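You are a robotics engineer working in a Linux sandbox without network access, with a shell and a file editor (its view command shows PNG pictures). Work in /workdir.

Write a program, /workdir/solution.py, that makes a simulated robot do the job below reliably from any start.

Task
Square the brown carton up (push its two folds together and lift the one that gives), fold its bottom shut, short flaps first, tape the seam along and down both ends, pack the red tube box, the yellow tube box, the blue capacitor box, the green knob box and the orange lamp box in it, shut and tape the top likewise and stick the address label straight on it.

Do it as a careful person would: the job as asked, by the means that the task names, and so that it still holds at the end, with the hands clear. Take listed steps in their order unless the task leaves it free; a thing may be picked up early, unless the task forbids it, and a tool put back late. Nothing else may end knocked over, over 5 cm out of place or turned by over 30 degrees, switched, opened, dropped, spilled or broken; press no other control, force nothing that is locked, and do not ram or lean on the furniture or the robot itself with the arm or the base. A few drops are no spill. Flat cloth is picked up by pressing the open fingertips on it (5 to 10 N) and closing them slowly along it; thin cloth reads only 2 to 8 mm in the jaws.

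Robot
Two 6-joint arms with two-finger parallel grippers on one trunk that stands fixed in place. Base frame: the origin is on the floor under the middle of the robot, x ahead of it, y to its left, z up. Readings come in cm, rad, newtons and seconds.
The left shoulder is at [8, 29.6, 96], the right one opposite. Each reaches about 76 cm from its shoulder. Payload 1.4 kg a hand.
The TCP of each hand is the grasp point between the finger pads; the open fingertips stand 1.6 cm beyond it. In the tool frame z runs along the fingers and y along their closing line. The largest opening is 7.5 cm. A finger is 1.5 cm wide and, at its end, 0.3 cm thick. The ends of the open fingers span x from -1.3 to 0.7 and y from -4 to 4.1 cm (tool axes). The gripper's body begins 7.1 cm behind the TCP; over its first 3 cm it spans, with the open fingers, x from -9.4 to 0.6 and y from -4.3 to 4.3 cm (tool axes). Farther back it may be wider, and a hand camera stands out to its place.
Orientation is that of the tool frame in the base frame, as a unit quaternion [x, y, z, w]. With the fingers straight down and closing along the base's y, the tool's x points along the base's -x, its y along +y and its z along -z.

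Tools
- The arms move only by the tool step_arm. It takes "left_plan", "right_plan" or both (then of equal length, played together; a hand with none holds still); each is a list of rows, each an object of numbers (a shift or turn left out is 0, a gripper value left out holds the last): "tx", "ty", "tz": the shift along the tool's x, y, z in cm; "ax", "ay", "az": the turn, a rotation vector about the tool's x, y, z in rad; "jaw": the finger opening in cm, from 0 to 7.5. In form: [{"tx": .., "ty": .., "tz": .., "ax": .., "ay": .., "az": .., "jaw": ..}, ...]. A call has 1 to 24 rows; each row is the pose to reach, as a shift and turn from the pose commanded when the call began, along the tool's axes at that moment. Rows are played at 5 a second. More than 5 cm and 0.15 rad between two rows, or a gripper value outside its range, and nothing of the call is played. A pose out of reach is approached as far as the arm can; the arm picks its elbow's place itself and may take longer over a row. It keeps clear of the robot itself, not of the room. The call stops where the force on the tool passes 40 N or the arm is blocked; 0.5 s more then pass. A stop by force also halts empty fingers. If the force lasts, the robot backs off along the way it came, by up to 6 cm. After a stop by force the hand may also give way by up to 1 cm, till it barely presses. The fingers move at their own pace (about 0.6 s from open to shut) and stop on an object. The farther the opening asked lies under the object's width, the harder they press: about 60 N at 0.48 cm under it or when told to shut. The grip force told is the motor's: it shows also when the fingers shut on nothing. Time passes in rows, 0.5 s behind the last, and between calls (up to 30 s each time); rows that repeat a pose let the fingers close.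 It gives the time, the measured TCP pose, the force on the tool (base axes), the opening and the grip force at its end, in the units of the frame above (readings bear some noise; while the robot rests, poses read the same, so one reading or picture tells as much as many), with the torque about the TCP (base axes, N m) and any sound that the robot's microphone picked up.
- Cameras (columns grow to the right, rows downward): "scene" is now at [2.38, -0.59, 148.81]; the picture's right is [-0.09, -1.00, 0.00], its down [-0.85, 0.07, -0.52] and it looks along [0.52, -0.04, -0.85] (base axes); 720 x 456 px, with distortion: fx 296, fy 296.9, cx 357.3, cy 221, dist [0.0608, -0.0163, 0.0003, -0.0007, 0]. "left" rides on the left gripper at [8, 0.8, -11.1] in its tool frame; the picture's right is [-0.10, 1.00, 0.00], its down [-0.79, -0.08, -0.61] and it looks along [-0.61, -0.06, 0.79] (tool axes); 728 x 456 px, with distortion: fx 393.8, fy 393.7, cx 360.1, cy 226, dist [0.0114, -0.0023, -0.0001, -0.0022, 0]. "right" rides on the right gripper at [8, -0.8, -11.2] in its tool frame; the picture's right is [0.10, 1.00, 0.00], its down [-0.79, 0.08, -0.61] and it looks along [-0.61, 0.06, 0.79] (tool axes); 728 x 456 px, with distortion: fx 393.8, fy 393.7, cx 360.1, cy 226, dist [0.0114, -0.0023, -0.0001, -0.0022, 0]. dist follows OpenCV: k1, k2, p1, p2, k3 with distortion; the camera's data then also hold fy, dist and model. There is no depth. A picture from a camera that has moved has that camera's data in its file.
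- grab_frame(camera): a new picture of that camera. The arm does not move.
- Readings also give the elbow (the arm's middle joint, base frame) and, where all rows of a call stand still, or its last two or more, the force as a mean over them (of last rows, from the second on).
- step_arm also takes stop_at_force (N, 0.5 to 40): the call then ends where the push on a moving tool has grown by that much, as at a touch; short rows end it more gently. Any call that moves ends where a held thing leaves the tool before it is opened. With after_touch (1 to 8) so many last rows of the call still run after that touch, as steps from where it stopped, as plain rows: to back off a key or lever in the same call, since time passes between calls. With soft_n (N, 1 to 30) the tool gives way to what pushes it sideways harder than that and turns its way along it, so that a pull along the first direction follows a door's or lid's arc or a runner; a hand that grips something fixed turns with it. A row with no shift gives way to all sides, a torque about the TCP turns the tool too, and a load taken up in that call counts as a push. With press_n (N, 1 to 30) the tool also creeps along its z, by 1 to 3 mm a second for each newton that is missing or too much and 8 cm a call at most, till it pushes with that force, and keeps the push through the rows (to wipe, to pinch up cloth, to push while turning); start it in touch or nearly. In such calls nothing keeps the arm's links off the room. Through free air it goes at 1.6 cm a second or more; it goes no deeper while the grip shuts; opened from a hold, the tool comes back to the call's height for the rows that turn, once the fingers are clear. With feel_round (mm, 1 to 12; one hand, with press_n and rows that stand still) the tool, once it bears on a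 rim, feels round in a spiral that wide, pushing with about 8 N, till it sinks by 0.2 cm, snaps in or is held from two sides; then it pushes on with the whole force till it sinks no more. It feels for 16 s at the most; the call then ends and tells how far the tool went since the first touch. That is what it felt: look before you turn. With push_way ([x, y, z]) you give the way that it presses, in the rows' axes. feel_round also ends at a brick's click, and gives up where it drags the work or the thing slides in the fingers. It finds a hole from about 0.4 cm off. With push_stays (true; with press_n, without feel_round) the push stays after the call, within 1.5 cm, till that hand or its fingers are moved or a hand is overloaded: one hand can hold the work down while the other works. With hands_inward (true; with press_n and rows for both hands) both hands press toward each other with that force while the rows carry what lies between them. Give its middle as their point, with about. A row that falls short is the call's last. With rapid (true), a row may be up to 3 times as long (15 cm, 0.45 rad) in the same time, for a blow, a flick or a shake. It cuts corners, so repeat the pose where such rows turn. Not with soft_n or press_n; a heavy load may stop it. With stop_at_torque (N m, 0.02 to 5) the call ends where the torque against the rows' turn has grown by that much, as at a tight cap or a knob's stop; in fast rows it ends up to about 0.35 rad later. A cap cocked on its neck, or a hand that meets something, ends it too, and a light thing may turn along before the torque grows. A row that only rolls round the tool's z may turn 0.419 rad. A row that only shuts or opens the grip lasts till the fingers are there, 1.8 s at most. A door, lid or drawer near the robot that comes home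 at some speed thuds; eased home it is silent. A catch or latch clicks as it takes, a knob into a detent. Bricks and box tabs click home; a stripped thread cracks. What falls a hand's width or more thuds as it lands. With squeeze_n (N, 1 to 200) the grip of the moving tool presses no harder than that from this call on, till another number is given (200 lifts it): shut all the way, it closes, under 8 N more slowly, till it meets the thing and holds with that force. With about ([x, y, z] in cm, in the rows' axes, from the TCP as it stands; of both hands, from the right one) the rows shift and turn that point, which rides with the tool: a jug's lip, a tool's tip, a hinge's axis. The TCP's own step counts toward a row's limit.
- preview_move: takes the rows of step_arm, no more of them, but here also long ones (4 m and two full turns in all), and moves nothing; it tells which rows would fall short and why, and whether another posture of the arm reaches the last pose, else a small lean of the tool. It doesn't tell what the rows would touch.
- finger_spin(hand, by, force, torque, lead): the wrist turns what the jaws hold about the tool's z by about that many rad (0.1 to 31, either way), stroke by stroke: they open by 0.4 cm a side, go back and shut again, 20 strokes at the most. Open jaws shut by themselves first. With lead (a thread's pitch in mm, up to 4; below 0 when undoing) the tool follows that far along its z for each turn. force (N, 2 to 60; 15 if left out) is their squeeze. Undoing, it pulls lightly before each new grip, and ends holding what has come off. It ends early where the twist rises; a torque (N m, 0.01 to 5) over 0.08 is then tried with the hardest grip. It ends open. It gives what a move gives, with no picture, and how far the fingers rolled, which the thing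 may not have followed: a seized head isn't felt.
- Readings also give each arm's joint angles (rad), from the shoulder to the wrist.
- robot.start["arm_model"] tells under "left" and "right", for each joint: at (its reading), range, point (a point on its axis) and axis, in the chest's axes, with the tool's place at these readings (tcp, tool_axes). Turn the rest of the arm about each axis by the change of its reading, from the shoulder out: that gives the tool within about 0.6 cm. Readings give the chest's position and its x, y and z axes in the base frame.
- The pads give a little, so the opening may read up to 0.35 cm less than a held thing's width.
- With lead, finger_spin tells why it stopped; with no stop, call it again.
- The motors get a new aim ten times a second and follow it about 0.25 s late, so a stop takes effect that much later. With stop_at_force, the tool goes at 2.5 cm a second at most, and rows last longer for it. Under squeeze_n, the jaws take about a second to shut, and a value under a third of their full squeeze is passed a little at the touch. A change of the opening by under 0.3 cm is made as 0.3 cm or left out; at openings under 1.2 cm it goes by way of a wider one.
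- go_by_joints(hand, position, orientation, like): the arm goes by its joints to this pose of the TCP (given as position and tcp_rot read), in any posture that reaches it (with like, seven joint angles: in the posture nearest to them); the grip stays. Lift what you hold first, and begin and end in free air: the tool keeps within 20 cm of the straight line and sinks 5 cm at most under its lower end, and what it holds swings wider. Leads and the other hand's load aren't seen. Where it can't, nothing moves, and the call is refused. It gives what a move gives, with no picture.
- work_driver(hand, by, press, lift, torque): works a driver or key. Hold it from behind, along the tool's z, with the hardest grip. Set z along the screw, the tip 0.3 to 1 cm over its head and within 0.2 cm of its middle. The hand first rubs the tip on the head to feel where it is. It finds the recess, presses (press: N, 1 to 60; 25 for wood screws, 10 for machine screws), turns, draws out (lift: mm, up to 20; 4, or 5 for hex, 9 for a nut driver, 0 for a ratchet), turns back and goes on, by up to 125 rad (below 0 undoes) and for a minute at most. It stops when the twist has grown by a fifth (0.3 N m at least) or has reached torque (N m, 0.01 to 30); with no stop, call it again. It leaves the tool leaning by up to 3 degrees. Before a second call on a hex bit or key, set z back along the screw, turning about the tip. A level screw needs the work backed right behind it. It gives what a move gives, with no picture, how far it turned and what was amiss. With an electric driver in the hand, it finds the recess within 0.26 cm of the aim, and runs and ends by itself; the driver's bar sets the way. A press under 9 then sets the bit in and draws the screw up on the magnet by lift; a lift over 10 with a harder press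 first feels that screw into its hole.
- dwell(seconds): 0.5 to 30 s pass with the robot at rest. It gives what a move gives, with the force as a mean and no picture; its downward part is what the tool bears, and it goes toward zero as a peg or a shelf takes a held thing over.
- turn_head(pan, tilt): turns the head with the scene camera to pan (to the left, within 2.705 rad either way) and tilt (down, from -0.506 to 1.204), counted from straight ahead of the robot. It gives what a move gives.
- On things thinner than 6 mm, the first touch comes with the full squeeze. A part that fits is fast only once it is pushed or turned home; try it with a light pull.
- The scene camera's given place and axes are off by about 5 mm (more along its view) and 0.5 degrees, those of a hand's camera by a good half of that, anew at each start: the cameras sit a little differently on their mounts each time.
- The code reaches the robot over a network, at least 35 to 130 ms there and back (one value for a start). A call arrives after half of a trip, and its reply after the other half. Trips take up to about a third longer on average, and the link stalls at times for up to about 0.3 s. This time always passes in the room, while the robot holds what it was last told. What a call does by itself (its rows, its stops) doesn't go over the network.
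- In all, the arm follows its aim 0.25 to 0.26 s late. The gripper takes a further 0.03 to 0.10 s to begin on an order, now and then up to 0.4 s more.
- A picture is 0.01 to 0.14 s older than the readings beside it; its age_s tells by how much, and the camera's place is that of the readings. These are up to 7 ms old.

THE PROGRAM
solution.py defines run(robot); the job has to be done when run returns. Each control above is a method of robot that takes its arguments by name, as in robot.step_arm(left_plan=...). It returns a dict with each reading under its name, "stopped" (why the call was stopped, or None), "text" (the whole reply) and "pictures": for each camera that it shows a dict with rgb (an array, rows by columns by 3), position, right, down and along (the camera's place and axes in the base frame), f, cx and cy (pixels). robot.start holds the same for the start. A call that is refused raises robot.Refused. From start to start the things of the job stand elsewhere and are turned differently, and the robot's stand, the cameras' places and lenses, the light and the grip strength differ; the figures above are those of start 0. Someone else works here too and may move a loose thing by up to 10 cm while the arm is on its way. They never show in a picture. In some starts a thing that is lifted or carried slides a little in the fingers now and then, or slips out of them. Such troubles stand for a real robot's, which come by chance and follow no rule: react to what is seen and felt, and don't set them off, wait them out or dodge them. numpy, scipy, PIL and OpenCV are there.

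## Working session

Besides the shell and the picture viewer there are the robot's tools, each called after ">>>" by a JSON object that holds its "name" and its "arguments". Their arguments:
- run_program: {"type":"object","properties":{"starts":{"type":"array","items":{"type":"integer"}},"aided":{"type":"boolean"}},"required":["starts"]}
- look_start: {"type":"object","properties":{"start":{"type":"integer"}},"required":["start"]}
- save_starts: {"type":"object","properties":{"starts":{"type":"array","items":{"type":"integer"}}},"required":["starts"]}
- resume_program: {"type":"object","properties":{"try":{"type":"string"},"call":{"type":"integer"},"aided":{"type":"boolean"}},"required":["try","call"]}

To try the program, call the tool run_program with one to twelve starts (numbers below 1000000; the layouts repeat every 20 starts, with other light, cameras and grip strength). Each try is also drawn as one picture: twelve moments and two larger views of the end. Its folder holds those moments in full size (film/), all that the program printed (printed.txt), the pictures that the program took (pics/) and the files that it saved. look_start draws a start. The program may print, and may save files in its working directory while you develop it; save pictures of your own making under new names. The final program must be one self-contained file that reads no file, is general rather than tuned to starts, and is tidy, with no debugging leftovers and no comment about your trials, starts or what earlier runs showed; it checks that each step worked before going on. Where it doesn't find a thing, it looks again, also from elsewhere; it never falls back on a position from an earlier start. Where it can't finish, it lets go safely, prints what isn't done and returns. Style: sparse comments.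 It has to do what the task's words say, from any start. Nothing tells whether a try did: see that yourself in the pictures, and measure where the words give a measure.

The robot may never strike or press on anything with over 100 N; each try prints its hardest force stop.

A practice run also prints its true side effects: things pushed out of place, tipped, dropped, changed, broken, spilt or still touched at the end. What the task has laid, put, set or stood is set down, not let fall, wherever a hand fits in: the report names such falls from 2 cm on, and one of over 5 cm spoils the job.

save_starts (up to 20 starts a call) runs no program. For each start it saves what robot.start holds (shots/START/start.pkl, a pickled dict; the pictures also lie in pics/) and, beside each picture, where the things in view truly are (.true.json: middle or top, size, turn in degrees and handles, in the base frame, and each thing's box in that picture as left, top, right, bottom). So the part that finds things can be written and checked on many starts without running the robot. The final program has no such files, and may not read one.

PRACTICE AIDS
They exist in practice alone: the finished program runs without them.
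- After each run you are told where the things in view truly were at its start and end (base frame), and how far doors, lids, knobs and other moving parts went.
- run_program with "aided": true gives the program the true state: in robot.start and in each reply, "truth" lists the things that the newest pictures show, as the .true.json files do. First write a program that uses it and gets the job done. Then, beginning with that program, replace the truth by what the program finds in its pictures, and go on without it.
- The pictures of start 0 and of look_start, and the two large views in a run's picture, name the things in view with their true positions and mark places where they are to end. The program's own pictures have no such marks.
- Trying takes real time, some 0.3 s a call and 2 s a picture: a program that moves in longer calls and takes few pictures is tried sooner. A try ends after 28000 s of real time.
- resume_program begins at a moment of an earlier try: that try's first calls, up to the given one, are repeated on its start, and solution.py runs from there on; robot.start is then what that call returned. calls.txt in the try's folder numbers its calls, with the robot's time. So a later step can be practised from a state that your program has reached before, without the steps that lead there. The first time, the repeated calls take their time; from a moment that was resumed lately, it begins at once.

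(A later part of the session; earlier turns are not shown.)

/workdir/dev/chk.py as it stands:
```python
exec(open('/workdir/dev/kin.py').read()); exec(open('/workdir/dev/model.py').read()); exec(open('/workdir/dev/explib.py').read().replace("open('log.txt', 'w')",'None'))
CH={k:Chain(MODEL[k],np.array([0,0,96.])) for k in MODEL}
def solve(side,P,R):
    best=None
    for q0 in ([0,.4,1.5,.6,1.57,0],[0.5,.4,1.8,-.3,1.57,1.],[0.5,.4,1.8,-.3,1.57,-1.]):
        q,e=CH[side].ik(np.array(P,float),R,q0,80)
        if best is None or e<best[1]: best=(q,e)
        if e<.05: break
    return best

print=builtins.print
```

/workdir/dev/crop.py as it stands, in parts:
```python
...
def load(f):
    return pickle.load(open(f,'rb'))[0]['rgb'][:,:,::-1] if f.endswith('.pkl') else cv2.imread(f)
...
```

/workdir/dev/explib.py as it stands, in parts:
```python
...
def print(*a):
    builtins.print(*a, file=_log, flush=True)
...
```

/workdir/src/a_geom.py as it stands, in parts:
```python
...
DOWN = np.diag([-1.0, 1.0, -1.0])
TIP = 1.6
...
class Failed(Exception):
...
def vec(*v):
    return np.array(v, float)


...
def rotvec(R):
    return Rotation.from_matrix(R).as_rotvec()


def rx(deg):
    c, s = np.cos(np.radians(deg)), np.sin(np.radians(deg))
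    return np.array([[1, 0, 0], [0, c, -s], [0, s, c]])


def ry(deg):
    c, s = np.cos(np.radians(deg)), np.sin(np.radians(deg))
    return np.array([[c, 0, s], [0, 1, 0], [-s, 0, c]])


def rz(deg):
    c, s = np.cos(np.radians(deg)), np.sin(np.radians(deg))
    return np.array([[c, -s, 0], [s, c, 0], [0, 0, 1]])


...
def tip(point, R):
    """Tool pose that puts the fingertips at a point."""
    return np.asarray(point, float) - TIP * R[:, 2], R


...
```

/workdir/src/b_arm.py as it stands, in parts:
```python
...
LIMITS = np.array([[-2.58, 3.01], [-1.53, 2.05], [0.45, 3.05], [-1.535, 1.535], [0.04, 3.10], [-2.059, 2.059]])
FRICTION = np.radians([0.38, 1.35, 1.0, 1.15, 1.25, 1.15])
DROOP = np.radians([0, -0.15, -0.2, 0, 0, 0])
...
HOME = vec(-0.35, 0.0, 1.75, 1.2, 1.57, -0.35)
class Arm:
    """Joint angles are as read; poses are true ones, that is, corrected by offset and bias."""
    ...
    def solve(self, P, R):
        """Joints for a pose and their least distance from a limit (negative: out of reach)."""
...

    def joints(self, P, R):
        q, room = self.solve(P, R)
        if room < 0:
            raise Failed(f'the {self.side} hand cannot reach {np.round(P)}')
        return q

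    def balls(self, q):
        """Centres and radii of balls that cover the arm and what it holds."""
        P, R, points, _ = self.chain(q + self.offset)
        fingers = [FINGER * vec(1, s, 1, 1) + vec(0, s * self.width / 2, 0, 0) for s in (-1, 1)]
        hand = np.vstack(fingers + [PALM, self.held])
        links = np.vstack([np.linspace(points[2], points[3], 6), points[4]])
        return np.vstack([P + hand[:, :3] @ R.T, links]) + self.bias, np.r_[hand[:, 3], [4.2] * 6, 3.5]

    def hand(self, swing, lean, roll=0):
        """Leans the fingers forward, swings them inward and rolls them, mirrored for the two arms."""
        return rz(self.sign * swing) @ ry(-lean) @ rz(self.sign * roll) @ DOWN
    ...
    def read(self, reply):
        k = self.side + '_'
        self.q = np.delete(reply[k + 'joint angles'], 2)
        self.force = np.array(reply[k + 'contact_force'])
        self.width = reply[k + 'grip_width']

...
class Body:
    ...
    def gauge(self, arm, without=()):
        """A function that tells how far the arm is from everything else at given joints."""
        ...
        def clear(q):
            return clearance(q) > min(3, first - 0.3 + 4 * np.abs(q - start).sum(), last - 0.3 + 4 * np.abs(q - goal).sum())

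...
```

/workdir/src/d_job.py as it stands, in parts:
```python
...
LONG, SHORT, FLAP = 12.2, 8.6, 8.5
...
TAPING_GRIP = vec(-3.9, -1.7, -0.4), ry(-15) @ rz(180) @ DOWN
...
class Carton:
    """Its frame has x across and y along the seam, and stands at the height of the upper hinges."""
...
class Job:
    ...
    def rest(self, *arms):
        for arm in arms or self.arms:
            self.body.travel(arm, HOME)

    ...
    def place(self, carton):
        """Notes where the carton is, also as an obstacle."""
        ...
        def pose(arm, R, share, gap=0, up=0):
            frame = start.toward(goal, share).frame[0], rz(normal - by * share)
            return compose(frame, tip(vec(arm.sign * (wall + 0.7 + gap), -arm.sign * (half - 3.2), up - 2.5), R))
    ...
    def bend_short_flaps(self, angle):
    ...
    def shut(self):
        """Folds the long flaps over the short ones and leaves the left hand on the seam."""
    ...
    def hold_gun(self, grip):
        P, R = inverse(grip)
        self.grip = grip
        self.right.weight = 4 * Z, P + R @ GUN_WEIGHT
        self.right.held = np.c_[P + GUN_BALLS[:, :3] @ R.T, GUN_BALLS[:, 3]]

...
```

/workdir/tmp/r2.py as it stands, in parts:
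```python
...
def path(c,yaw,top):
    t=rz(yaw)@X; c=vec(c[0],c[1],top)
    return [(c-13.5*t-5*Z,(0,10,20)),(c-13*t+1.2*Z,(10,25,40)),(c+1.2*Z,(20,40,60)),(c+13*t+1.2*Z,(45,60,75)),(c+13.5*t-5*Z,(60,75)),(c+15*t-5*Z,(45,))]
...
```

View /workdir/tmp/m1.png

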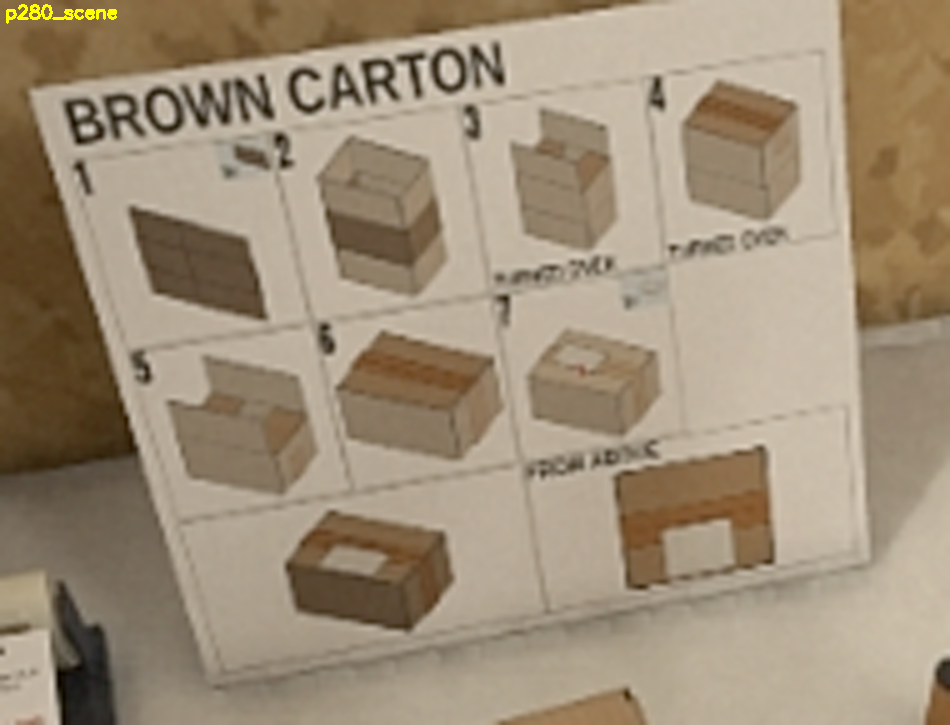

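```bash
cd /workdir; cat dev/env.py; cat > tmp/u1.py <<'EOF'
import sys; sys.path.insert(0,'/workdir/dev')
src=''.join(open('/workdir/src/'+f).read() for f in ('a_geom.py','b_arm.py','d_job.py')); exec(src)
L,R=Arm('left'),Arm('right')
for a in (L,R): a.width=4.5
def hand(arm,x,y,z,yaw,pitch,gap=0,be=78):
    W=rz(yaw); return tip(vec(x,y,z)-arm.sign*(LONG+.2+gap)*W[:,1], W@ry(pitch)@rx(arm.sign*be)@rz(-arm.sign*90)@DOWN)
for be in (78,70):
  for x in (36,40,44,48):
    print('beta',be,'x',x)
    for z in (80,82,84,87,91):
        row=[]
        for p in (-95,-85,-75,-60,-30,0,15,25,35):
            ms=[R.solve(*hand(R,x,0,z,0,p,g,be)) for g in (0,3.5)]
            q,m=min(ms,key=lambda t:t[1]); j=np.argmin(np.minimum(q-LIMITS[:,0],LIMITS[:,1]-q))+1
            P,r=R.balls(q); low=(P[:,2]-r).min()-74
            row.append('%4.0f q%d %3.0f'%(np.degrees(m),j,low))
        print(z,' |'.join(row))
EOF
python3 tmp/u1.py
```

```text
import glob,pickle,sys
for f in sorted(glob.glob('/workdir/src/[ab]_*.py')): exec(open(f).read())
np.set_printoptions(precision=2, suppress=True, linewidth=170)
L,R=Arm('left'),Arm('right')
def lastrun(): return sorted(glob.glob('/workdir/runs/*'))[-1]
def ld(n,d=None): return pickle.load(open(f'{d or lastrun()}/{n}.pkl','rb'))
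def things(tr): return {t['name']:t for t in (tr['things'] if isinstance(tr,dict) else tr)}
def truecam(d,side):
    p,tr,arms=d
    if side=='scene': return np.array(p['position']),np.column_stack([p['right'],p['down'],p['along']])
    A=L if side=='left' else R
    q,off,w=arms[side]; A.offset,A.bias=off if len(off)==2 else (OFF10[side],BIAS10[side])
    P,Q=A.pose(q); P0,Q0=A.chain(q)[:2]
    C=np.column_stack([p['right'],p['down'],p['along']]); c=np.array(p['position'])
    return P+Q@Q0.T@(c-P0), Q@Q0.T@C
def projd(d,side,pts):
    c,C=truecam(d,side); p=d[0]
    K=np.array([[p['f'],0,p['cx']],[0,p['fy'],p['cy']],[0,0,1]])
    return cv2.projectPoints((np.atleast_2d(pts)-c)@C,np.zeros(3),np.zeros(3),K,np.array(p['dist'],float))[0][:,0]
def poly(im,d,side,pts,col=(0,255,0),closed=True):
    pts=np.array(pts,float); 
    if closed: pts=np.vstack([pts,pts[:1]])
    pts=np.vstack([np.linspace(a,b,8) for a,b in zip(pts,pts[1:])])
    c,C=truecam(d,side); v=(pts-c)@C; ok=(v[:,2]>1)&(np.abs(v[:,0]/v[:,2])<1.6)&(np.abs(v[:,1]/v[:,2])<1.2)
    if ok.sum()>1: cv2.polylines(im,[np.int32(projd(d,side,pts[ok])*16)],False,col,1,cv2.LINE_AA,4)
def bgr(d): return np.ascontiguousarray(d[0]['rgb'][:,:,::-1])
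OFF10 = {'left': np.radians([0.3, 0, -0.4, -2.4, 2.0, -0.7]), 'right': np.radians([0.25, 0, -0.2, 2.0, 0.7, 5.8])}
BIAS10 = {'left': vec(-1.3, -0.42, -0.1), 'right': vec(0.7, -0.32, -0.25)}
beta 78 x 36
80  -42 q4  -0 | -17 q4   1 |  -3 q4  -0 |   4 q5  -1 |   8 q5  -2 |  10 q5  -2 |  10 q5  -2 |  11 q5  -2 |  11 q5  -2
82  -41 q4   2 | -15 q4   3 |  -0 q4   2 |   4 q5   1 |   8 q5  -0 |  10 q5   0 |  10 q5  -0 |  11 q5  -0 |  11 q5  -0
84  -39 q4   4 | -12 q4   5 |   2 q5   4 |   4 q5   3 |   8 q5   2 |  10 q5   2 |  10 q5   2 |  11 q5   2 |  11 q5   2
87  -35 q4   7 |  -8 q4   8 |   2 q5   7 |   4 q5   6 |   8 q5   5 |  10 q5   5 |  10 q5   5 |  11 q5   5 |  11 q5   5
91  -28 q4  11 |   1 q4  12 |   2 q5  11 |   4 q5  10 |   8 q5   9 |  10 q5   9 |  10 q5   9 |  11 q5   9 |   6 q4   9
beta 78 x 40
80  -29 q4   0 |  -8 q4   1 |   3 q5  -0 |   4 q5  -1 |   8 q5  -2 |  10 q5  -2 |  10 q5  -2 |  11 q5  -2 |  11 q5  -2
82  -27 q4   2 |  -6 q4   3 |   3 q5   2 |   4 q5   1 |   8 q5  -0 |  10 q5   0 |  10 q5  -0 |  11 q5  -0 |  11 q5  -0
84  -25 q4   4 |  -4 q4   5 |   3 q5   4 |   4 q5   3 |   8 q5   2 |  10 q5   2 |  10 q5   2 |  11 q5   2 |  10 q4   2
87  -22 q4   7 |   1 q4   8 |   3 q5   7 |   4 q5   6 |   8 q5   5 |  10 q5   5 |  10 q5   5 |  11 q5   5 |   6 q4   5
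91  -16 q4  11 |   2 q5  12 |   3 q5  11 |   4 q5  10 |   8 q5   9 |  10 q5   9 |  10 q5   9 |   7 q4   9 |   1 q4   9
beta 78 x 44
80  -18 q4   0 |   0 q4   1 |   3 q5  -0 |   5 q5  -1 |   8 q5  -2 |  10 q5  -2 |  10 q5  -2 |  11 q5  -2 |   6 q4  -2
82  -16 q4   2 |   2 q4   3 |   3 q5   2 |   5 q5   1 |   8 q5  -0 |  10 q5   0 |  10 q5  -0 |  11 q5  -0 |   5 q4  -0
84  -15 q4   4 |   3 q5   5 |   3 q5   4 |   5 q5   3 |   8 q5   2 |  10 q5   2 |  10 q5   2 |  10 q4   2 |   3 q4   2
87  -11 q4   7 |   3 q5   8 |   3 q5   7 |   5 q5   6 |   8 q5   5 |  10 q5   5 |  10 q5   5 |   7 q4   5 |  -0 q4   5
91   -6 q4  11 |   3 q5  12 |   3 q5  11 |   5 q5  10 |   8 q5   9 |  10 q5   9 |   9 q4   9 |   2 q4   9 |  -5 q4   9
beta 78 x 48
80   -8 q4   1 |   3 q5   1 |   4 q5  -0 |   5 q5  -1 |   8 q5  -2 |  10 q5  -2 |  10 q5  -2 |   5 q4  -2 |  -3 q4  -2
82   -7 q4   3 |   3 q5   3 |   4 q5   2 |   5 q5   1 |   8 q5  -0 |  10 q5   0 |  10 q5  -0 |   4 q4  -0 |  -4 q4  -0
84   -5 q4   5 |   3 q5   5 |   4 q5   4 |   5 q5   3 |   8 q5   2 |  10 q5   2 |  10 q5   2 |   2 q4   2 |  -5 q4   2
87   -2 q4   8 |   3 q5   8 |   4 q5   7 |   5 q5   6 |   8 q5   5 |  10 q5   5 |   8 q4   5 |  -0 q4   5 |  -8 q4   5
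91    3 q4  12 |   3 q5  12 |   4 q5  11 |   5 q5  10 |   8 q5   9 |  10 q5   9 |   3 q4   9 |  -5 q4   9 | -12 q4   9
beta 70 x 36
80  -40 q4   0 | -24 q4   1 | -10 q4   0 |  11 q5  -0 |  15 q5  -1 |  18 q5  -0 |  18 q5  -1 |  19 q5  -1 |  19 q5  -1
82  -38 q4   2 | -22 q4   3 |  -7 q4   2 |  11 q5   2 |  15 q5   1 |  18 q5   2 |  18 q5   1 |  19 q5   1 |  19 q5   1
84  -36 q4   4 | -19 q4   5 |  -4 q4   4 |  11 q5   4 |  15 q5   3 |  18 q5   4 |  18 q5   3 |  19 q5   3 |  19 q4   3
87  -32 q4   7 | -14 q4   8 |   2 q4   7 |  11 q5   7 |  15 q5   6 |  18 q5   7 |  18 q5   6 |  19 q5   6 |  14 q4   6
91  -24 q4  11 |  -4 q4  12 |   9 q5  11 |  11 q5  11 |  15 q5  10 |  18 q5  11 |  18 q5  10 |  15 q4  10 |   8 q4  10
beta 70 x 40
80  -29 q4   1 | -15 q4   1 |  -1 q4   0 |  11 q5  -0 |  15 q5  -1 |  18 q5  -0 |  18 q5  -1 |  19 q5  -1 |  17 q4  -1
82  -28 q4   3 | -12 q4   3 |   2 q4   2 |  11 q5   2 |  15 q5   1 |  18 q5   2 |  18 q5   1 |  19 q5   1 |  15 q4   1
84  -26 q4   5 | -10 q4   5 |   5 q4   4 |  11 q5   4 |  15 q5   3 |  18 q5   4 |  18 q5   3 |  19 q5   3 |  13 q4   3
87  -22 q4   8 |  -5 q4   8 |  10 q5   7 |  11 q5   7 |  15 q5   6 |  18 q5   7 |  18 q5   6 |  17 q4   6 |   9 q4   6
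91  -15 q4  12 |   3 q4  12 |  10 q5  11 |  11 q5  11 |  15 q5  10 |  18 q5  11 |  18 q5  10 |  11 q4  10 |   3 q4  10
beta 70 x 44
80  -20 q4   1 |  -6 q4   1 |   8 q4   0 |  12 q5  -0 |  15 q5  -1 |  18 q5  -0 |  18 q5  -1 |  18 q5  -1 |   9 q4  -1
82  -18 q4   3 |  -4 q4   3 |  10 q4   2 |  12 q5   2 |  15 q5   1 |  18 q5   2 |  18 q5   1 |  17 q4   1 |   7 q4   1
84  -16 q4   5 |  -1 q4   5 |  11 q5   4 |  12 q5   4 |  15 q5   3 |  18 q5   4 |  18 q5   3 |  15 q4   3 |   5 q4   3
87  -12 q4   8 |   3 q4   8 |  11 q5   7 |  12 q5   7 |  15 q5   6 |  18 q5   7 |  18 q5   6 |  11 q4   6 |   2 q4   6
91   -6 q4  12 |  10 q4  12 |  11 q5  11 |  12 q5  11 |  15 q5  10 |  18 q5  11 |  15 q4  10 |   6 q4  10 |  -3 q4  10
beta 70 x 48
80  -11 q4   1 |   3 q4   1 |  11 q5   0 |  12 q5  -0 |  15 q5  -1 |  18 q5  -0 |  18 q5  -1 |  10 q4  -1 |  -1 q4  -1
82   -9 q4   3 |   5 q4   3 |  11 q5   2 |  12 q5   2 |  15 q5   1 |  18 q5   2 |  18 q5   1 |   9 q4   1 |  -2 q4   1
84   -7 q4   5 |   7 q4   5 |  11 q5   4 |  12 q5   4 |  15 q5   3 |  18 q5   4 |  18 q4   3 |   7 q4   3 |  -4 q4   3
87   -4 q4   8 |  11 q4   8 |  11 q5   7 |  12 q5   7 |  15 q5   6 |  18 q5   7 |  14 q4   6 |   4 q4   6 |  -7 q4   6
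91    1 q4  12 |  11 q5  12 |  11 q5  11 |  12 q5  11 |  15 q5  10 |  18 q5  11 |   9 q4  10 |  -2 q4  10 | -11 q4  10
```

```bash
cd /workdir; python3 - <<'EOF'
import re
s=open('src/b_arm.py').read()
old=s[s.index("    def joints(self, P, R):"):s.index("    def balls(self, q):")]
new='''    def joints(self, P, R):
        """Joints for a pose; at a limit the fingertips keep their place and the hand leans a little."""
        q, room = self.solve(P, R)
        if room > SPARE:
            return q

        def miss(q):
            P1, R1 = self.pose(q)
            return np.r_[P1 - P + TIP * (R1 - R)[:, 2], 3 * rotvec(R1 @ R.T)]
        low, high = LIMITS[:, 0] + SPARE, LIMITS[:, 1] - SPARE
        fit = least_squares(miss, np.clip(q, low + 1e-6, high - 1e-6), bounds=(low, high), ftol=1e-4)
        if np.linalg.norm(fit.fun) > 0.6:
            raise Failed(f'the {self.side} hand cannot reach {np.round(P)}')
        return fit.x

'''
s=s.replace(old,new).replace("FRICTION = np.radians","SPARE = 0.035\nFRICTION = np.radians",1)
open('src/b_arm.py','w').write(s)
EOF
cat > dev/scan.py <<'EOF'
"""offline: run job methods on a mock body, report IK margins and clearances"""
import glob,pickle,sys,traceback
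for f in sorted(glob.glob('/workdir/src/[abd]_*.py')): exec(compile(open(f).read(),f,'exec'))
np.set_printoptions(precision=2, suppress=True, linewidth=170)
class Mock:
    start=pickle.load(open('/workdir/shots/10/start.pkl','rb'))
    def __getattr__(s,k): return lambda **kw:{'stopped':None}
REC=[]
def _where():
    f=sys._getframe(2)
    while f and (not f.f_code.co_filename.endswith('d_job.py') or f.f_code.co_name in ('fold','roll','hold')): f=f.f_back
    return '%s:%d'%(f.f_code.co_name,f.f_lineno) if f else '?'
def _joints(s,P,R):
    q,room=s.solve(P,R); j=np.argmin(np.minimum(q-LIMITS[:,0],LIMITS[:,1]-q))+1
    REC.append((np.degrees(room),s.side[0],j,_where())); return q
def _drive(s,aims,jaws=None,**o):
    for a,w in (jaws or {}).items(): a.width=w
    for a in aims: a.q=a.goal.copy(); a.aim=aims[a][-1]
Arm.joints=_joints; Body.drive=_drive; Body.settle=lambda *a,**k:None; Body.route=lambda s,a,g:[g]
class Blind:
    def gun_grip(s,g): return g
    def carton(s,c): return c
def mock():
    b=Body(Mock()); REC.clear()
    for a in b.arms: a.q=HOME.copy(); a.rest()
    return Job(b,Blind())
def worst(side=None):
    m=min(r for r in REC if side in (None,r[1])); return '%4.0f %s q%d %-12s'%m
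EOF
cat > tmp/u2.py <<'EOF'
exec(open('/workdir/dev/scan.py').read())
for st in ('inverted','upright'):
  for cx in (37,42):
    for cy,psi in ((0,0),(3,5),(-3,5),(-3,10),(0,10),(-3,19),(-7,10)):
        out=[]
        for f in ('bend','shut','strip'):
            j=mock(); j.place(Carton(st,cx,cy,psi)); j.hold_gun(TAPING_GRIP)
            {'bend':lambda:j.bend_short_flaps(130 if st=='inverted' else 105),'shut':j.shut,'strip':j.strip}[f]()
            out.append(worst() if f!='shut' else worst('l')+worst('r'))
        print(st[:3],cx,'%3d %3d'%(cy,psi),'|'.join(out))
EOF
python3 tmp/u2.py
```

```text
inv 37   0   0   24 l q4 bend_short_flaps:170| -59 l q6 shut:204     -17 r q6 shut:199    |  10 l q4 let_go:218  
inv 37   3   5   22 l q4 bend_short_flaps:170| -62 l q6 shut:204     -15 r q6 shut:199    |  10 l q4 let_go:218  
inv 37  -3   5    4 r q4 bend_short_flaps:170| -27 l q6 shut:204      -6 r q6 shut:199    |  10 l q4 let_go:218  
inv 37  -3  10   -4 r q4 bend_short_flaps:170| -12 l q6 shut:204       1 r q6 shut:199    |  10 l q4 let_go:218  
inv 37   0  10    4 r q4 bend_short_flaps:170| -29 l q6 shut:204      -4 r q6 shut:199    |  10 l q4 let_go:218  
inv 37  -3  19  -21 r q4 bend_short_flaps:170|  11 l q6 shut:193       9 r q4 shut:194    |  10 l q4 let_go:218  
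inv 37  -7  10  -14 r q4 bend_short_flaps:170|   5 l q6 shut:204       8 r q6 shut:199    |  10 l q4 let_go:218  
inv 42   0   0   22 l q4 bend_short_flaps:170| -57 l q6 shut:204     -12 r q6 shut:199    |  10 l q4 let_go:218  
inv 42   3   5   19 r q4 bend_short_flaps:170| -58 l q6 shut:204     -10 r q6 shut:199    |  10 l q4 let_go:218  
inv 42  -3   5    1 r q4 bend_short_flaps:170| -27 l q6 shut:204      -2 r q6 shut:199    |  10 l q4 let_go:218  
inv 42  -3  10  -10 r q4 bend_short_flaps:170| -13 l q6 shut:204       5 r q6 shut:199    |  10 l q4 let_go:218  
inv 42   0  10   -2 r q4 bend_short_flaps:170| -27 l q6 shut:204       1 r q6 shut:199    |  10 l q4 let_go:218  
inv 42  -3  19  -37 r q4 bend_short_flaps:170|   9 l q6 shut:204       2 r q4 shut:194    |  10 l q4 let_go:218  
inv 42  -7  10  -20 r q4 bend_short_flaps:170|   2 l q6 shut:204       9 r q4 shut:194    |  10 l q4 let_go:218  
upr 37   0   0   27 l q6 bend_short_flaps:170| -59 l q6 shut:204     -17 r q6 shut:199    |  10 l q4 let_go:218  
upr 37   3   5   26 l q6 bend_short_flaps:170| -62 l q6 shut:204     -15 r q6 shut:199    |  10 l q4 let_go:218  
upr 37  -3   5    7 r q6 bend_short_flaps:170| -27 l q6 shut:204      -6 r q6 shut:199    |  10 l q4 let_go:218  
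upr 37  -3  10   -1 r q6 bend_short_flaps:170| -12 l q6 shut:204       1 r q6 shut:199    |  10 l q4 let_go:218  
upr 37   0  10    9 r q6 bend_short_flaps:170| -29 l q6 shut:204      -4 r q6 shut:199    |  10 l q4 let_go:218  
upr 37  -3  19  -12 r q6 bend_short_flaps:170|  11 l q6 shut:193      14 r q6 shut:199    |  10 l q4 let_go:218  
upr 37  -7  10  -11 r q6 bend_short_flaps:170|   5 l q6 shut:204       8 r q6 shut:199    |  10 l q4 let_go:218  
upr 42   0   0   28 l q6 bend_short_flaps:170| -57 l q6 shut:204     -12 r q6 shut:199    |  10 l q4 let_go:218  
upr 42   3   5   27 r q6 bend_short_flaps:170| -58 l q6 shut:204     -10 r q6 shut:199    |  10 l q4 let_go:218  
upr 42  -3   5    9 r q6 bend_short_flaps:170| -27 l q6 shut:204      -2 r q6 shut:199    |  10 l q4 let_go:218  
upr 42  -3  10    1 r q6 bend_short_flaps:170| -13 l q6 shut:204       5 r q6 shut:199    |  10 l q4 let_go:218  
upr 42   0  10    8 r q6 bend_short_flaps:170| -27 l q6 shut:204       1 r q6 shut:199    |  10 l q4 let_go:218  
upr 42  -3  19  -13 r q4 bend_short_flaps:170|   9 l q6 shut:204      19 r q6 shut:199    |  10 l q4 let_go:218  
upr 42  -7  10   -9 r q6 bend_short_flaps:170|   2 l q6 shut:204      12 r q6 shut:199    |  10 l q4 let_go:218  
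```

```bash
cd /workdir; cat > tmp/u3.py <<'EOF'
exec(open('/workdir/dev/scan.py').read())
j=mock(); b=j.body; L,R=b.arms
for cx in (37,43):
  c=Carton('upright',cx,0,0)
  b.room={'n':(vec(cx-9.1,0,83.4),np.eye(3),vec(1,13,9.4)),'f':(vec(cx+9.1,0,83.4),np.eye(3),vec(1,13,9.4)),'l':(vec(cx,12.8,83.4),np.eye(3),vec(9,1,9.4)),'r':(vec(cx,-12.8,83.4),np.eye(3),vec(9,1,9.4))}
  L.width=5.5
  for z in (77.6,80.6):
   for t in (-25,-18,-10,0,10,18,25):
    Rr=rx(t)@rz(-90)@DOWN
    row=[]
    for y in np.arange(-7,6.1,1):
        cl=[];ik=[]
        for x in (-2.7,2.7):
          for zz in (z,z+4,z+8,z+12,99):
            q,m=L.solve(vec(cx+x,y,zz),Rr); ik.append(m); cl.append(b.gauge(L,['n','f'])(q))
        row.append(min(cl))
    print(cx,z,'%3d'%t,Rr[:,0].round(1),'ik %3.0f'%np.degrees(min(ik)),np.array(row).round(1))
EOF
python3 tmp/u3.py
```

```text
37 77.6 -25 [-0.   0.9 -0.4] ik  19 [-0.9  0.1  0.6 -0.4 -1.4 -2.4 -3.4 -3.2 -2.2 -2.  -2.2 -1.2 -1.9 -2.3]
37 77.6 -18 [-0.   1.  -0.3] ik  12 [-2.2 -1.2 -0.2  0.6 -0.4 -1.4 -2.4 -3.4 -3.2 -2.2 -1.7 -2.5 -1.5 -1.4]
37 77.6 -10 [-0.   1.  -0.2] ik   5 [-3.3 -2.5 -1.5 -0.5  0.5  0.  -1.  -2.  -3.  -3.6 -2.6 -1.6 -2.1 -2.1]
37 77.6   0 [-0.  1.  0.] ik  -6 [-2.9 -2.8 -3.  -2.  -1.  -0.   1.  -0.  -1.  -2.  -3.  -3.6 -2.6 -1.6]
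37 77.6  10 [-0.   1.   0.2] ik -26 [-3.8 -4.2 -3.4 -3.3 -2.3 -1.3 -0.3  0.7  1.3  0.3 -0.7 -1.7 -2.7 -3.7]
37 77.6  18 [-0.   1.   0.3] ik -36 [-4.1 -3.9 -4.1 -4.2 -4.  -3.  -2.  -1.  -0.   1.   1.2  0.2 -0.8 -1.8]
37 77.6  25 [-0.   0.9  0.4] ik -44 [-4.  -4.2 -4.1 -4.2 -4.5 -4.2 -3.7 -2.7 -1.7 -0.7  0.3  1.3  1.   0. ]
37 80.6 -25 [-0.   0.9 -0.4] ik  19 [-0.9  0.1  0.6 -0.4 -1.4 -2.4 -3.4 -3.2 -2.2 -2.  -2.2 -1.2 -1.9 -2.2]
37 80.6 -18 [-0.   1.  -0.3] ik  12 [-2.2 -1.2 -0.2  0.6 -0.4 -1.4 -2.4 -3.4 -3.2 -2.2 -1.7 -2.5 -1.5 -1.3]
37 80.6 -10 [-0.   1.  -0.2] ik   5 [-3.3 -2.5 -1.5 -0.5  0.5  0.  -1.  -2.  -3.  -3.6 -2.6 -1.6 -1.4 -1.4]
37 80.6   0 [-0.  1.  0.] ik  -6 [-2.9 -2.8 -3.  -2.  -1.  -0.   1.   0.  -1.  -2.  -2.7 -2.7 -2.6 -1.6]
37 80.6  10 [-0.   1.   0.2] ik -26 [-4.1 -3.9 -2.9 -3.3 -2.3 -1.3 -0.3  0.7  1.5  0.6 -0.3 -1.  -1.3 -1.3]
37 80.6  18 [-0.   1.   0.3] ik -36 [-3.8 -3.6 -3.3 -3.2 -3.1 -2.1 -1.2 -0.2  0.7  1.5  1.8  1.   0.3 -0.3]
37 80.6  25 [-0.   0.9  0.4] ik -44 [-4.1 -4.1 -4.  -3.7 -3.5 -3.2 -2.8 -2.2 -1.4 -0.5  0.4  1.4  1.9  1.2]
43 77.6 -25 [-0.   0.9 -0.4] ik   8 [-0.9  0.1  0.6 -0.4 -1.4 -2.4 -3.4 -3.2 -2.2 -2.  -2.2 -1.2 -1.9 -2.3]
43 77.6 -18 [-0.   1.  -0.3] ik  -1 [-2.2 -1.2 -0.2  0.6 -0.4 -1.4 -2.4 -3.4 -3.2 -2.2 -1.7 -2.5 -1.5 -1.4]
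43 77.6 -10 [-0.   1.  -0.2] ik -18 [-3.3 -2.5 -1.5 -0.5  0.5  0.  -1.  -2.  -3.  -3.6 -2.6 -1.6 -2.1 -2.1]
43 77.6   0 [-0.  1.  0.] ik -29 [-2.6 -3.  -3.  -2.  -1.   0.   0.8  0.  -1.  -2.  -3.  -3.6 -2.6 -1.6]
43 77.6  10 [-0.   1.   0.2] ik -41 [-3.3 -3.1 -2.7 -2.4 -2.  -1.3 -0.3  0.7  0.5 -0.1 -0.7 -1.7 -2.7 -3.7]
43 77.6  18 [-0.   1.   0.3] ik -51 [-3.2 -2.9 -2.6 -2.2 -1.9 -1.5 -1.1 -0.7 -0.   0.5 -0.  -0.5 -1.1 -1.8]
43 77.6  25 [-0.   0.9  0.4] ik -59 [-3.2 -2.9 -2.6 -2.3 -2.  -1.6 -1.3 -0.9 -0.5 -0.1  0.3  0.  -0.5 -1. ]
43 80.6 -25 [-0.   0.9 -0.4] ik   8 [-0.9  0.1  0.6 -0.4 -1.4 -2.4 -3.4 -3.2 -2.2 -2.  -2.2 -1.2 -1.9 -2.2]
43 80.6 -18 [-0.   1.  -0.3] ik  -1 [-2.2 -1.2 -0.2  0.6 -0.4 -1.4 -2.4 -3.4 -3.2 -2.2 -1.7 -2.5 -1.5 -1.3]
43 80.6 -10 [-0.   1.  -0.2] ik -18 [-3.3 -2.5 -1.5 -0.5  0.5  0.  -1.  -2.  -3.  -3.6 -2.6 -1.6 -1.4 -1.4]
43 80.6   0 [-0.  1.  0.] ik -29 [-3.  -2.9 -3.  -2.  -1.   0.   0.8  0.  -1.  -2.  -2.7 -2.7 -2.6 -1.6]
43 80.6  10 [-0.   1.   0.2] ik -41 [-3.2 -2.9 -2.5 -2.1 -1.7 -1.3 -0.3  0.7  0.5  0.  -0.4 -1.  -1.3 -1.3]
43 80.6  18 [-0.   1.   0.3] ik -51 [-2.3 -2.  -1.7 -1.3 -1.  -0.6 -0.2  0.2  0.7  0.9  0.5  0.2 -0.1 -0.3]
43 80.6  25 [-0.   0.9  0.4] ik -59 [-2.9 -2.7 -2.4 -2.1 -1.7 -1.4 -1.  -0.7 -0.3  0.1  0.6  0.9  0.6  0.3]
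```

```bash
cd /workdir; cat > tmp/u4.py <<'EOF'
exec(open('/workdir/dev/scan.py').read())
j=mock(); b=j.body; L,R=b.arms
for cx in (37,40,43):
  for t in (-25,0,5,10):
   for x in (-2.7,2.7):
    row=[]
    for fl in (0,8):
      Rr=ry(-fl)@rx(t)@rz(-90)@DOWN
      row.append([np.degrees(L.solve(vec(cx+x,-1+.165*t,z),Rr)[1]) for z in (77.6,82,86,90,94,98,101)])
    print(cx,t,x,*np.round(row))
  for fl,t in ((15,-15),(25,-15),(25,-25),(35,-10)):
    Rr=ry(-fl)@rx(t)@rz(-90)@DOWN
    print('  top',fl,t,np.round([np.degrees(L.solve(vec(cx,-2,z),Rr)[1]) for z in (94,98,101,104)]))
EOF
python3 tmp/u4.py
```

```text
37 -25 -2.7 [65. 57. 50. 42. 33. 24. 16.] [71. 66. 58. 50. 42. 33. 25.]
37 -25 2.7 [57. 50. 42. 34. 25. 14.  2.] [66. 60. 53. 45. 36. 27. 18.]
37 0 -2.7 [ 37.  30.  23.  14.   5.  -7. -25.] [46. 39. 31. 23. 14.  4. -6.]
37 0 2.7 [ 29.  22.  14.   4. -14. -26. -36.] [ 40.  33.  26.  17.   7. -10. -23.]
37 5 -2.7 [ 32.  25.  18.   9.  -0. -14. -30.] [ 41.  33.  26.  18.   9.  -1. -13.]
37 5 2.7 [ 24.  16.   8.  -3. -20. -32. -42.] [ 35.  28.  20.  12.   1. -19. -28.]
37 10 -2.7 [ 27.  20.  13.   4.  -6. -25. -35.] [ 35.  28.  21.  13.   4.  -7. -23.]
37 10 2.7 [ 18.  11.   2. -12. -25. -37. -47.] [ 29.  22.  15.   6.  -6. -24. -34.]
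  top 15 -15 [38. 28. 21. 13.]
  top 25 -15 [49. 40. 33. 26.]
  top 25 -25 [60. 52. 45. 38.]
  top 35 -10 [55. 46. 39. 32.]
40 -25 -2.7 [61. 53. 46. 38. 29. 19. 10.] [71. 63. 55. 47. 39. 30. 22.]
40 -25 2.7 [ 47.  44.  37.  29.  18. -10. -19.] [58. 54. 49. 41. 32. 21.  7.]
40 0 -2.7 [ 33.  26.  18.  10.  -1. -21. -31.] [ 43.  36.  28.  20.  11.  -1. -18.]
40 0 2.7 [ 22.  15.   5. -15. -22. -34. -44.] [ 36.  29.  21.  11.  -4. -20. -29.]
40 5 -2.7 [ 28.  21.  13.   4.  -8. -26. -36.] [ 38.  31.  23.  15.   5.  -8. -24.]
40 5 2.7 [ 16.   8. -12. -18. -28. -39. -49.] [ 30.  23.  15.   5. -15. -25. -35.]
40 10 -2.7 [ 23.  16.   8.  -1. -17. -32. -41.] [ 32.  25.  18.  10.  -0. -17. -29.]
40 10 2.7 [  7.  -5. -15. -22. -33. -45. -54.] [ 24.  17.   9.  -4. -19. -31. -40.]
  top 15 -15 [35. 26. 18.  8.]
  top 25 -15 [48. 39. 32. 24.]
  top 25 -25 [59. 50. 44. 36.]
  top 35 -10 [55. 46. 39. 32.]
43 -25 -2.7 [ 55.  49.  41.  33.  24.  13. -12.] [64. 59. 52. 44. 35. 26. 17.]
43 -25 2.7 [ 35.  31.  25.  14. -13. -21. -29.] [ 48.  45.  40.  33.  22.   2. -17.]
43 0 -2.7 [ 28.  21.  13.   2. -16. -28. -38.] [ 39.  32.  25.  16.   6. -14. -24.]
43 0 2.7 [ -4. -14. -19. -24. -31. -43. -52.] [ 24.  19.  10. -13. -20. -28. -36.]
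43 5 -2.7 [ 23.  15.   7.  -5. -21. -33. -43.] [ 34.  27.  19.  11.  -1. -20. -30.]
43 5 2.7 [-15. -18. -22. -27. -36. -48. -57.] [ 18.  11.  -2. -17. -23. -32. -42.]
43 10 -2.7 [ 17.   9.   0. -16. -27. -38. -48.] [ 28.  21.  14.   5.  -9. -25. -35.]
43 10 2.7 [-18. -21. -25. -31. -41. -53. -62.] [  9.  -0. -15. -20. -26. -38. -47.]
  top 15 -15 [ 32.  22.  13. -12.]
  top 25 -15 [46. 37. 30. 22.]
  top 25 -25 [57. 49. 42. 34.]
  top 35 -10 [54. 46. 39. 31.]
```

```bash
cd /workdir
cat tmp/o1.py dev/vis.py; python3 - <<'EOF'
import json,glob,numpy as np
for n in range(20):
    T={}
    for f in glob.glob(f'/workdir/shots/{n}/pics/*.true.json'):
        for t in json.load(open(f))['things']: T[t['name']]=t
    s='%2d '%n
    for k in ('brown carton','red tube box','yellow tube box','blue capacitor box','green knob box','orange lamp box','address label','red tape gun'):
        t=T.get(k); s+=('%s(%3.0f,%3.0f,%4.0f) '%(k[0] if k!='red tape gun' else 'G',*t['centre'][:2],t['yaw']) if t else ' '*16)
    print(s)
EOF
```

```text
import pickle,numpy as np,cv2,sys
def ortho(p,z=74,x0=5,x1=95,y0=-65,y1=65,k=3):
    xs=np.arange(x1,x0,-1/k); ys=np.arange(y1,y0,-1/k); Xg,Yg=np.meshgrid(xs,ys,indexing='ij')
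    P=np.stack([Xg,Yg,np.full_like(Xg,z)],-1).reshape(-1,3); C=np.column_stack([p['right'],p['down'],p['along']])
    v=(P-p['position'])@C; K=np.array([[p['f'],0,p['cx']],[0,p['fy'],p['cy']],[0,0,1]])
    uv=cv2.projectPoints(v,np.zeros(3),np.zeros(3),K,np.array(p['dist'],float))[0].reshape(*Xg.shape,2).astype(np.float32)
    return cv2.remap(np.ascontiguousarray(p['rgb'][:,:,::-1]),uv[...,0],uv[...,1],cv2.INTER_LINEAR)
ims=[]
for s in range(20):
    st=pickle.load(open(f'shots/{s}/start.pkl','rb')); im=ortho(st['pictures']['scene'])
    for x in range(20,91,10): cv2.line(im,(0,(95-x)*3),(6,(95-x)*3),(0,255,0),1)
    for y in range(-60,61,10): cv2.line(im,((65-y)*3,264),((65-y)*3,270),(0,255,0) if y else (0,0,255),1)
    cv2.putText(im,str(s),(10,16),0,0.55,(0,255,255),2); ims.append(im)
cv2.imwrite('tmp/m.png',np.vstack([np.hstack(ims[i:i+4]) for i in range(0,20,4)]))
exec(open('/workdir/dev/chk.py').read())
import cv2, glob
def proj(p,P):
    P=np.atleast_2d(P)-p['position']
    c=np.stack([P@p['right'],P@p['down'],P@p['along']],1)
    K=np.array([[p['f'],0,p['cx']],[0,p['fy'],p['cy']],[0,0,1]])
    return cv2.projectPoints(c,np.zeros(3),np.zeros(3),K,np.array(p['dist'],float))[0][:,0]
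def ray(p,u,v):
    K=np.array([[p['f'],0,p['cx']],[0,p['fy'],p['cy']],[0,0,1]])
    x,y=cv2.undistortPoints(np.array([[[u,v]]],float),K,p['dist'])[0,0]
    return p['right']*x+p['down']*y+p['along']
def hit(p,u,v,z):
    d=ray(p,u,v); return p['position']+d*(z-p['position'][2])/d[2]
def ortho(p,O,A,B,ra,rb,s=20,grid=True,gain=1.0):
    a=np.arange(ra[0],ra[1],1/s); b=np.arange(rb[1],rb[0],-1/s)
    G=np.array(O)+a[None,:,None]*np.array(A)+b[:,None,None]*np.array(B)
    uv=proj(p,G.reshape(-1,3)).reshape(len(b),len(a),2).astype(np.float32)
    im=cv2.remap(np.ascontiguousarray(p['rgb'][:,:,::-1]),uv[...,0],uv[...,1],cv2.INTER_CUBIC)
    im=(255*(im/255.)**(1/gain)).astype(np.uint8)
    if grid:
        for x in range(int(np.ceil(ra[0]/2)*2),int(ra[1]),2):
            for y in range(int(np.ceil(rb[0]/2)*2),int(rb[1]),2):
                cv2.circle(im,(int((x-ra[0])*s),int((rb[1]-y)*s)),3 if x%10==0 and y%10==0 else 1,(0,0,255) if x==0 and y==0 else (255,255,0),-1)
    return im
def lastrun(): return sorted(glob.glob('/workdir/runs/*'))[-1]
def ld(n,d=None): return pickle.load(open(f'{d or lastrun()}/{n}.pkl','rb'))
 0 b( 47, -2, -66) r( 39, 18,-174) y( 38, 37,   0) b( 66,  4, -73) g( 52, 29, -81) o( 33,-35,  -4) a( 66, 23,-113) G( 53,-43,  10) 
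 1 b( 41, -7,-101) r( 28, 10, -92) y( 43, 30,  98) b( 51, 20,  27) g( 40, 21,  49) o( 27,-43,-143) a( 62, 17, -81)                 
 2 b( 46, -7, -81) r( 45, 11, -90) y( 41, 20,-120) b( 57, 12, 115) g( 54, 27, -38) o( 42,-46,-160) a( 75, 12, -79)                 
 3 b( 41,  5, -90) r( 44, 26, 160) y( 55, 23,   2) b( 40, 39,-111) g( 55, 40, 112) o( 41,-28, 177) a( 66, 26,-108) G( 53,-38,  10) 
 4 b( 42,  0, -80) r( 39, 40, -30) y( 28, 20, 112) b( 43, 20, -82) g( 49, 37, -79) o( 28,-39, 166) a( 65, 18, -59) G( 43,-43,  10) 
 5 b( 42, -6,-101) r( 45, 12, -92) y( 35, 29, 103) b( 64,  3, -81) g( 48, 18, -82) o( 40,-39, 164) a( 62, 17, -75)                 
 6 b( 46,  1,-105) r( 36, 19, -89) y( 47, 37,-165) b( 48, 22,-124) g( 30, 32,  20) o( 36,-36,-138) a( 69, 23, -86)                 
 7 b( 40, -6,  -4) r( 52, 20, -85) y( 40, 21,-142) b( 51, 13, -87) g( 36, 36,  76) o( 40,-28, 156) a( 62, 16, -95)                 
 8 b( 28, -5, -96) r( 19, 22,-164) y( 40, 16,-150) b( 47, -2,   1) g( 40, 27,-119) o( 22,-46,-176) a( 52, 18, -98)                 
 9 b( 44, -1, -81) r( 39, 36, -96) y( 37, 23, -35) b( 59, 16,  76) g( 51, 35, -71) o( 41,-37,-180) a( 70, 19, -98) G( 53,-43,  10) 
10 b( 49, -1, -90) r( 36, 17, -71) y( 50, 19,-156) b( 57, 34,  75) g( 59, 24,-100) o( 38,-37,-170) a( 68, 21, -90)                 
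11 b( 44,  4, -89) r( 45, 25, -99) y( 38, 39,-160) b( 49, 35,-172) g( 60, 26, -89) o( 44,-36, 166) a( 69, 28, -92)                 
12 b( 44, -6, -90) r( 31, 22,-169) y( 40, 27,  24) b( 48, 13, -57) g( 53, 30, 155) o( 34,-42,-170) a( 64, 16, -90) G( 48,-48,  10) 
13 b( 38, -3, -84) r( 30, 18,  88) y( 36, 31, -95) b( 31, 39, -30) g( 48, 19,   7) o( 28,-37,-152) a( 60, 25,-115)                 
14 b( 44, -6, -90) r( 33, 13, -71) y( 34, 23,-108) b( 55, 12,  -1) g( 49, 30, -57) o( 34,-42,-170) a( 64, 16, -90)                 
15 b( 32, -6, -96) r( 29, 12,  86) y( 24, 24,-107) b( 51, -7, 157) g( 42, 20,-126) o( 26,-47,-166) a( 53, 14, -76)                 
16 b( 39,  9, -90) r( 26, 29, -93) y( 36, 44,-143) b( 49, 29, 168) g( 26, 42,  84) o( 28,-27,-170) a( 58, 31, -90)                 
17 b( 48, -6, -96) r( 44, 17, -96) y( 41, 26, 115) b( 68,  2, 126) g( 57, 22, -30) o( 40,-40,-154) a( 67, 15, -78)                 
18 b( 49,  2, -90) r( 34, 21, 175) y( 45, 30,  66) b( 69,  3,-178) g( 44, 22,  80) o( 38,-37,-170) a( 68, 21, -90)                 
19 b( 51,  1,-106) r( 41, 24,-102) y( 43, 34, 138) b( 54, 24,   2) g( 56, 37, -30) o( 39,-36,-174) a( 68, 30, -89) G( 53,-38,  10) 
```

```bash
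cd /workdir; cat dev/e12.py; cat dev/e19.py; cat dev/e33.py
```

```text
def run(robot):
    b = begin(robot); L, R = b.arms
    b.robot.truth = b.extra['truth']
    O, W = cframe(b)
    A, C = O + W @ [0, 12, 0], O + W @ [0, -29, 0]
    RL, RR = rx(-35) @ ry(-10) @ DOWN, rx(38) @ ry(-10) @ DOWN
    b.swing({L: L.joints(*tip(A + [0, 1.5, 8], RL)), R: R.joints(*tip(C + [0, -1.5, 8], RR))})
    b.move(L, tip(A + [0, 1.5, 1.5], RL)); b.move(R, tip(C + [0, -1.5, 1.5], RR)); b.settle(L, R)
    for a in (L, R):
        b.shift(a, vec(0, 0, -2), speed=0.4); show(b, a, tag='down')
    zl, zr = L.tip[2], R.tip[2]
    b.move(L, tip([A[0], A[1] + 0.2, zl - 0.3], RL), speed=0.4)
    b.move(R, tip([C[0], C[1] - 1.5, zr + 0.6], RR), speed=0.4); b.settle(R)
    b.move(R, tip([C[0], C[1] + 0.3, zr + 0.6], RR), speed=0.4); show(b, L, R)
    ramp(b, {L: [0, -6, -6], R: [0, 6, 0]}); show(b, L, R, tag='6N')
    c0 = R.tip
    b.shift(R, vec(0, 0, 2), speed=0.4)
    ramp(b, {L: [0, -14, -8], R: [0, 14, 0]}); show(b, L, R)
    def arc(t0, t1):
        aims = {L: [], R: []}
        for t in np.arange(t0 + 2.5, t1 + 0.1, 2.5):
            F = np.interp(t, [8, 30], [14, 6]); s, c = np.sin(np.radians(t)), np.cos(np.radians(t))
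            P = c0 + [0, 17 * (1 - c), 17 * s - 0.6]
            u = unit(A - P) * [0, 1, 1]
            R.load = (u * F, vec(0, 0, TIP)); L.load = (vec(0, -u[1] * F, -4), vec(0, 0, TIP))
            aims[R].append(R.command(R.joints(*tip(P, RR))))
            aims[L].append(L.command(L.joints(*tip(A + [0, 0.2, zl - 74.3], RL))))
        b.drive(aims); show(b, L, R, tag='arc%d' % t1); pic(b, 'scene', 's%d' % t1); angles(b)
    arc(7.5, 85)
    def arc2(t0, t1, F=4):
        aims = []
        for t in np.linspace(t0, t1, int(abs(t1 - t0) / 3) + 1)[1:]:
            s, c = np.sin(np.radians(t)), np.cos(np.radians(t))
            R.load = (vec(0, F * 0.25 * (t < 120), -F), vec(0, 0, TIP))
            aims.append(R.command(R.joints(*tip(c0 + [0, 17 * (1 - c), 17 * s - 0.6], RR))))
        b.drive({R: aims}); show(b, R, tag='arc%d' % t1); pic(b, 'scene', 's%d' % t1); angles(b)
    ramp(b, {L: [0, -2, -4], R: [0, 2.5, -8]}); show(b, L, R)
    ramp(b, {L: [0, 0, 0]}); L.load = None
    b.shift(L, vec(0, 3, 4), speed=0.7); pic(b, 'scene', 's85'); angles(b); b.shift(L, vec(-5, 15, 18))
    snap(b, 'sq90', truth=b.robot.truth, c0=c0)
    arc2(85, 110, 8); arc2(110, 130, 6); arc2(130, 150, 4)
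    ramp(b, {R: [0, 0, 0]}); arc2(150, 130, 0); arc2(130, 110, 0); arc2(110, 90, 0); arc2(90, 70, 0); arc2(70, 50, 0)
    R.load = None
    b.shift(R, vec(0, -5, 3), speed=0.6); pic(b, 'scene', 'b0'); angles(b)
    snap(b, 'free', truth=b.robot.truth)
def run(robot):
    b = begin(robot); L, R = b.arms
    QL = rx(-25) @ ry(-15) @ DOWN
    b.swing({L: L.joints(*tip([47, 8, 84], QL)), R: R.joints(*tip([46, -18, 84], DOWN))}, {L: 7.5})
    b.move(L, tip([47, 4, 75], QL @ rx(0)), speed=1); ramp(b, {L: [0, 0, -16]})
    for jaw, ty, yaw in ((0, 0, 0), (0, 0, 90), (7.5, 0, 90), (0, -12, 90), (0, -25, 90), (7.5, -25, 90), (0, 25, 90), (0, -25, 45)):
        Q = rz(yaw) @ ry(ty) @ DOWN; x = 44
        b.move(R, tip([x, -19, 77], Q), jaw=jaw); z, N = 75.3, 6
        track(b, [{R: (tip([x, -19, z], Q), -Z * n)} for n in np.linspace(0, N, 5)])
        f = []
        for y0, y1 in ((-19, -15), (-15, -23)):
            track(b, [{R: (tip([x, y, z], Q), -Z * N)} for y in np.linspace(y0, y1, 11)]); f.append(np.r_[R.force, R.tip - [x, y1, z]])
        track(b, [{R: (tip([x, y, z], Q), -Z * n)} for y, z, n in ((-21, 75.3, 5), (-20, 75.3, 0), (-20, 76, 0), (-20, 77, 0))])
        log(jaw, ty, yaw, f[0].round(1), f[1].round(1))
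    cstate(b)
def hand(a, az, be, ro): return rz(a.sign * az) @ ry(-be) @ rz(a.sign * ro) @ DOWN
RO = vec(14.15, -5.05, 0)
gp, gr = vec(-4.2, -1.7, -0.5), ry(-20) @ rz(180) @ DOWN
def gframe(tilt, yaw):
    t = rz(yaw) @ X
    return turn(np.radians(tilt) * np.cross(Z, t)) @ np.column_stack([-Z, -t, np.cross(Z, t)])
def gpose(c, tilt, yaw):
    Rg = gframe(tilt, yaw)
    return c + Rg @ (gp - RO), Rg @ gr
def run(robot):
    b = begin(robot); L, R = b.arms
    O, W = vec(41, -3.1, 92.65), rz(20)
    G0, GR = vec(53.4, -43.3, 76.9), rz(10)
    g1, r1 = vec(-6.3, -1.7, 0), ry(-20) @ DOWN
    P, Q = G0 + GR @ g1, GR @ r1
    b.swing({R: R.joints(P - 8 * Q[:, 2], Q)}, {R: 5.5}); pic(b, 'right', 'g0')
    b.move(R, (P, Q), speed=1); b.jaw(R, 0)
    R.weight = (vec(0, 0, 4), r1.T @ (vec(3, 0, 0) - g1)); R.load = None
    G1, GR1 = vec(50, -43, 76.9), rz(65)
    b.move(R, (P + 6 * Z, Q), (G1 + GR1 @ g1 + 6 * Z, GR1 @ r1), (G1 + GR1 @ g1, GR1 @ r1), speed=1.5); R.weight = None
    b.shift(R, vec(0, 0, -0.2)); b.jaw(R, 5.5); b.shift(R, vec(0, 0, 9))
    P, Q = G1 + GR1 @ gp, GR1 @ gr
    b.swing({R: R.joints(P + 8 * Z, Q)}); pic(b, 'right', 'g1'); g = b.robot.seen.get('red tape gun', dict(centre=G1, yaw=65)); log(g)
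    P, Q = g['centre'] + rz(g['yaw']) @ gp, rz(g['yaw']) @ gr
    b.move(R, (P + 4 * Z, Q), speed=1); b.settle(R); b.move(R, (P, Q), speed=1); b.jaw(R, 0); show(b, R)
    R.weight = (vec(0, 0, 4), gr.T @ (vec(3, 0, 0) - gp))
    b.shift(R, vec(0, 0, 7), speed=1.5); b.shift(R, vec(-8, 0, 16))
    b.swing({R: R.joints(*gpose(O + W @ vec(0, -19, -4), 0, 110))}); b.settle(R, rounds=3); show(b, R)
    pic(b, 'right', 'g3'); log(b.robot.seen.get('red tape gun')); cstate(b, 'ready', 's3'); pic(b, 'left')
    P, Q = R.pose(); log('expected centre', P + Q @ gr.T @ -gp)
    snap(b, 'gun', truth=b.robot.truth)
```

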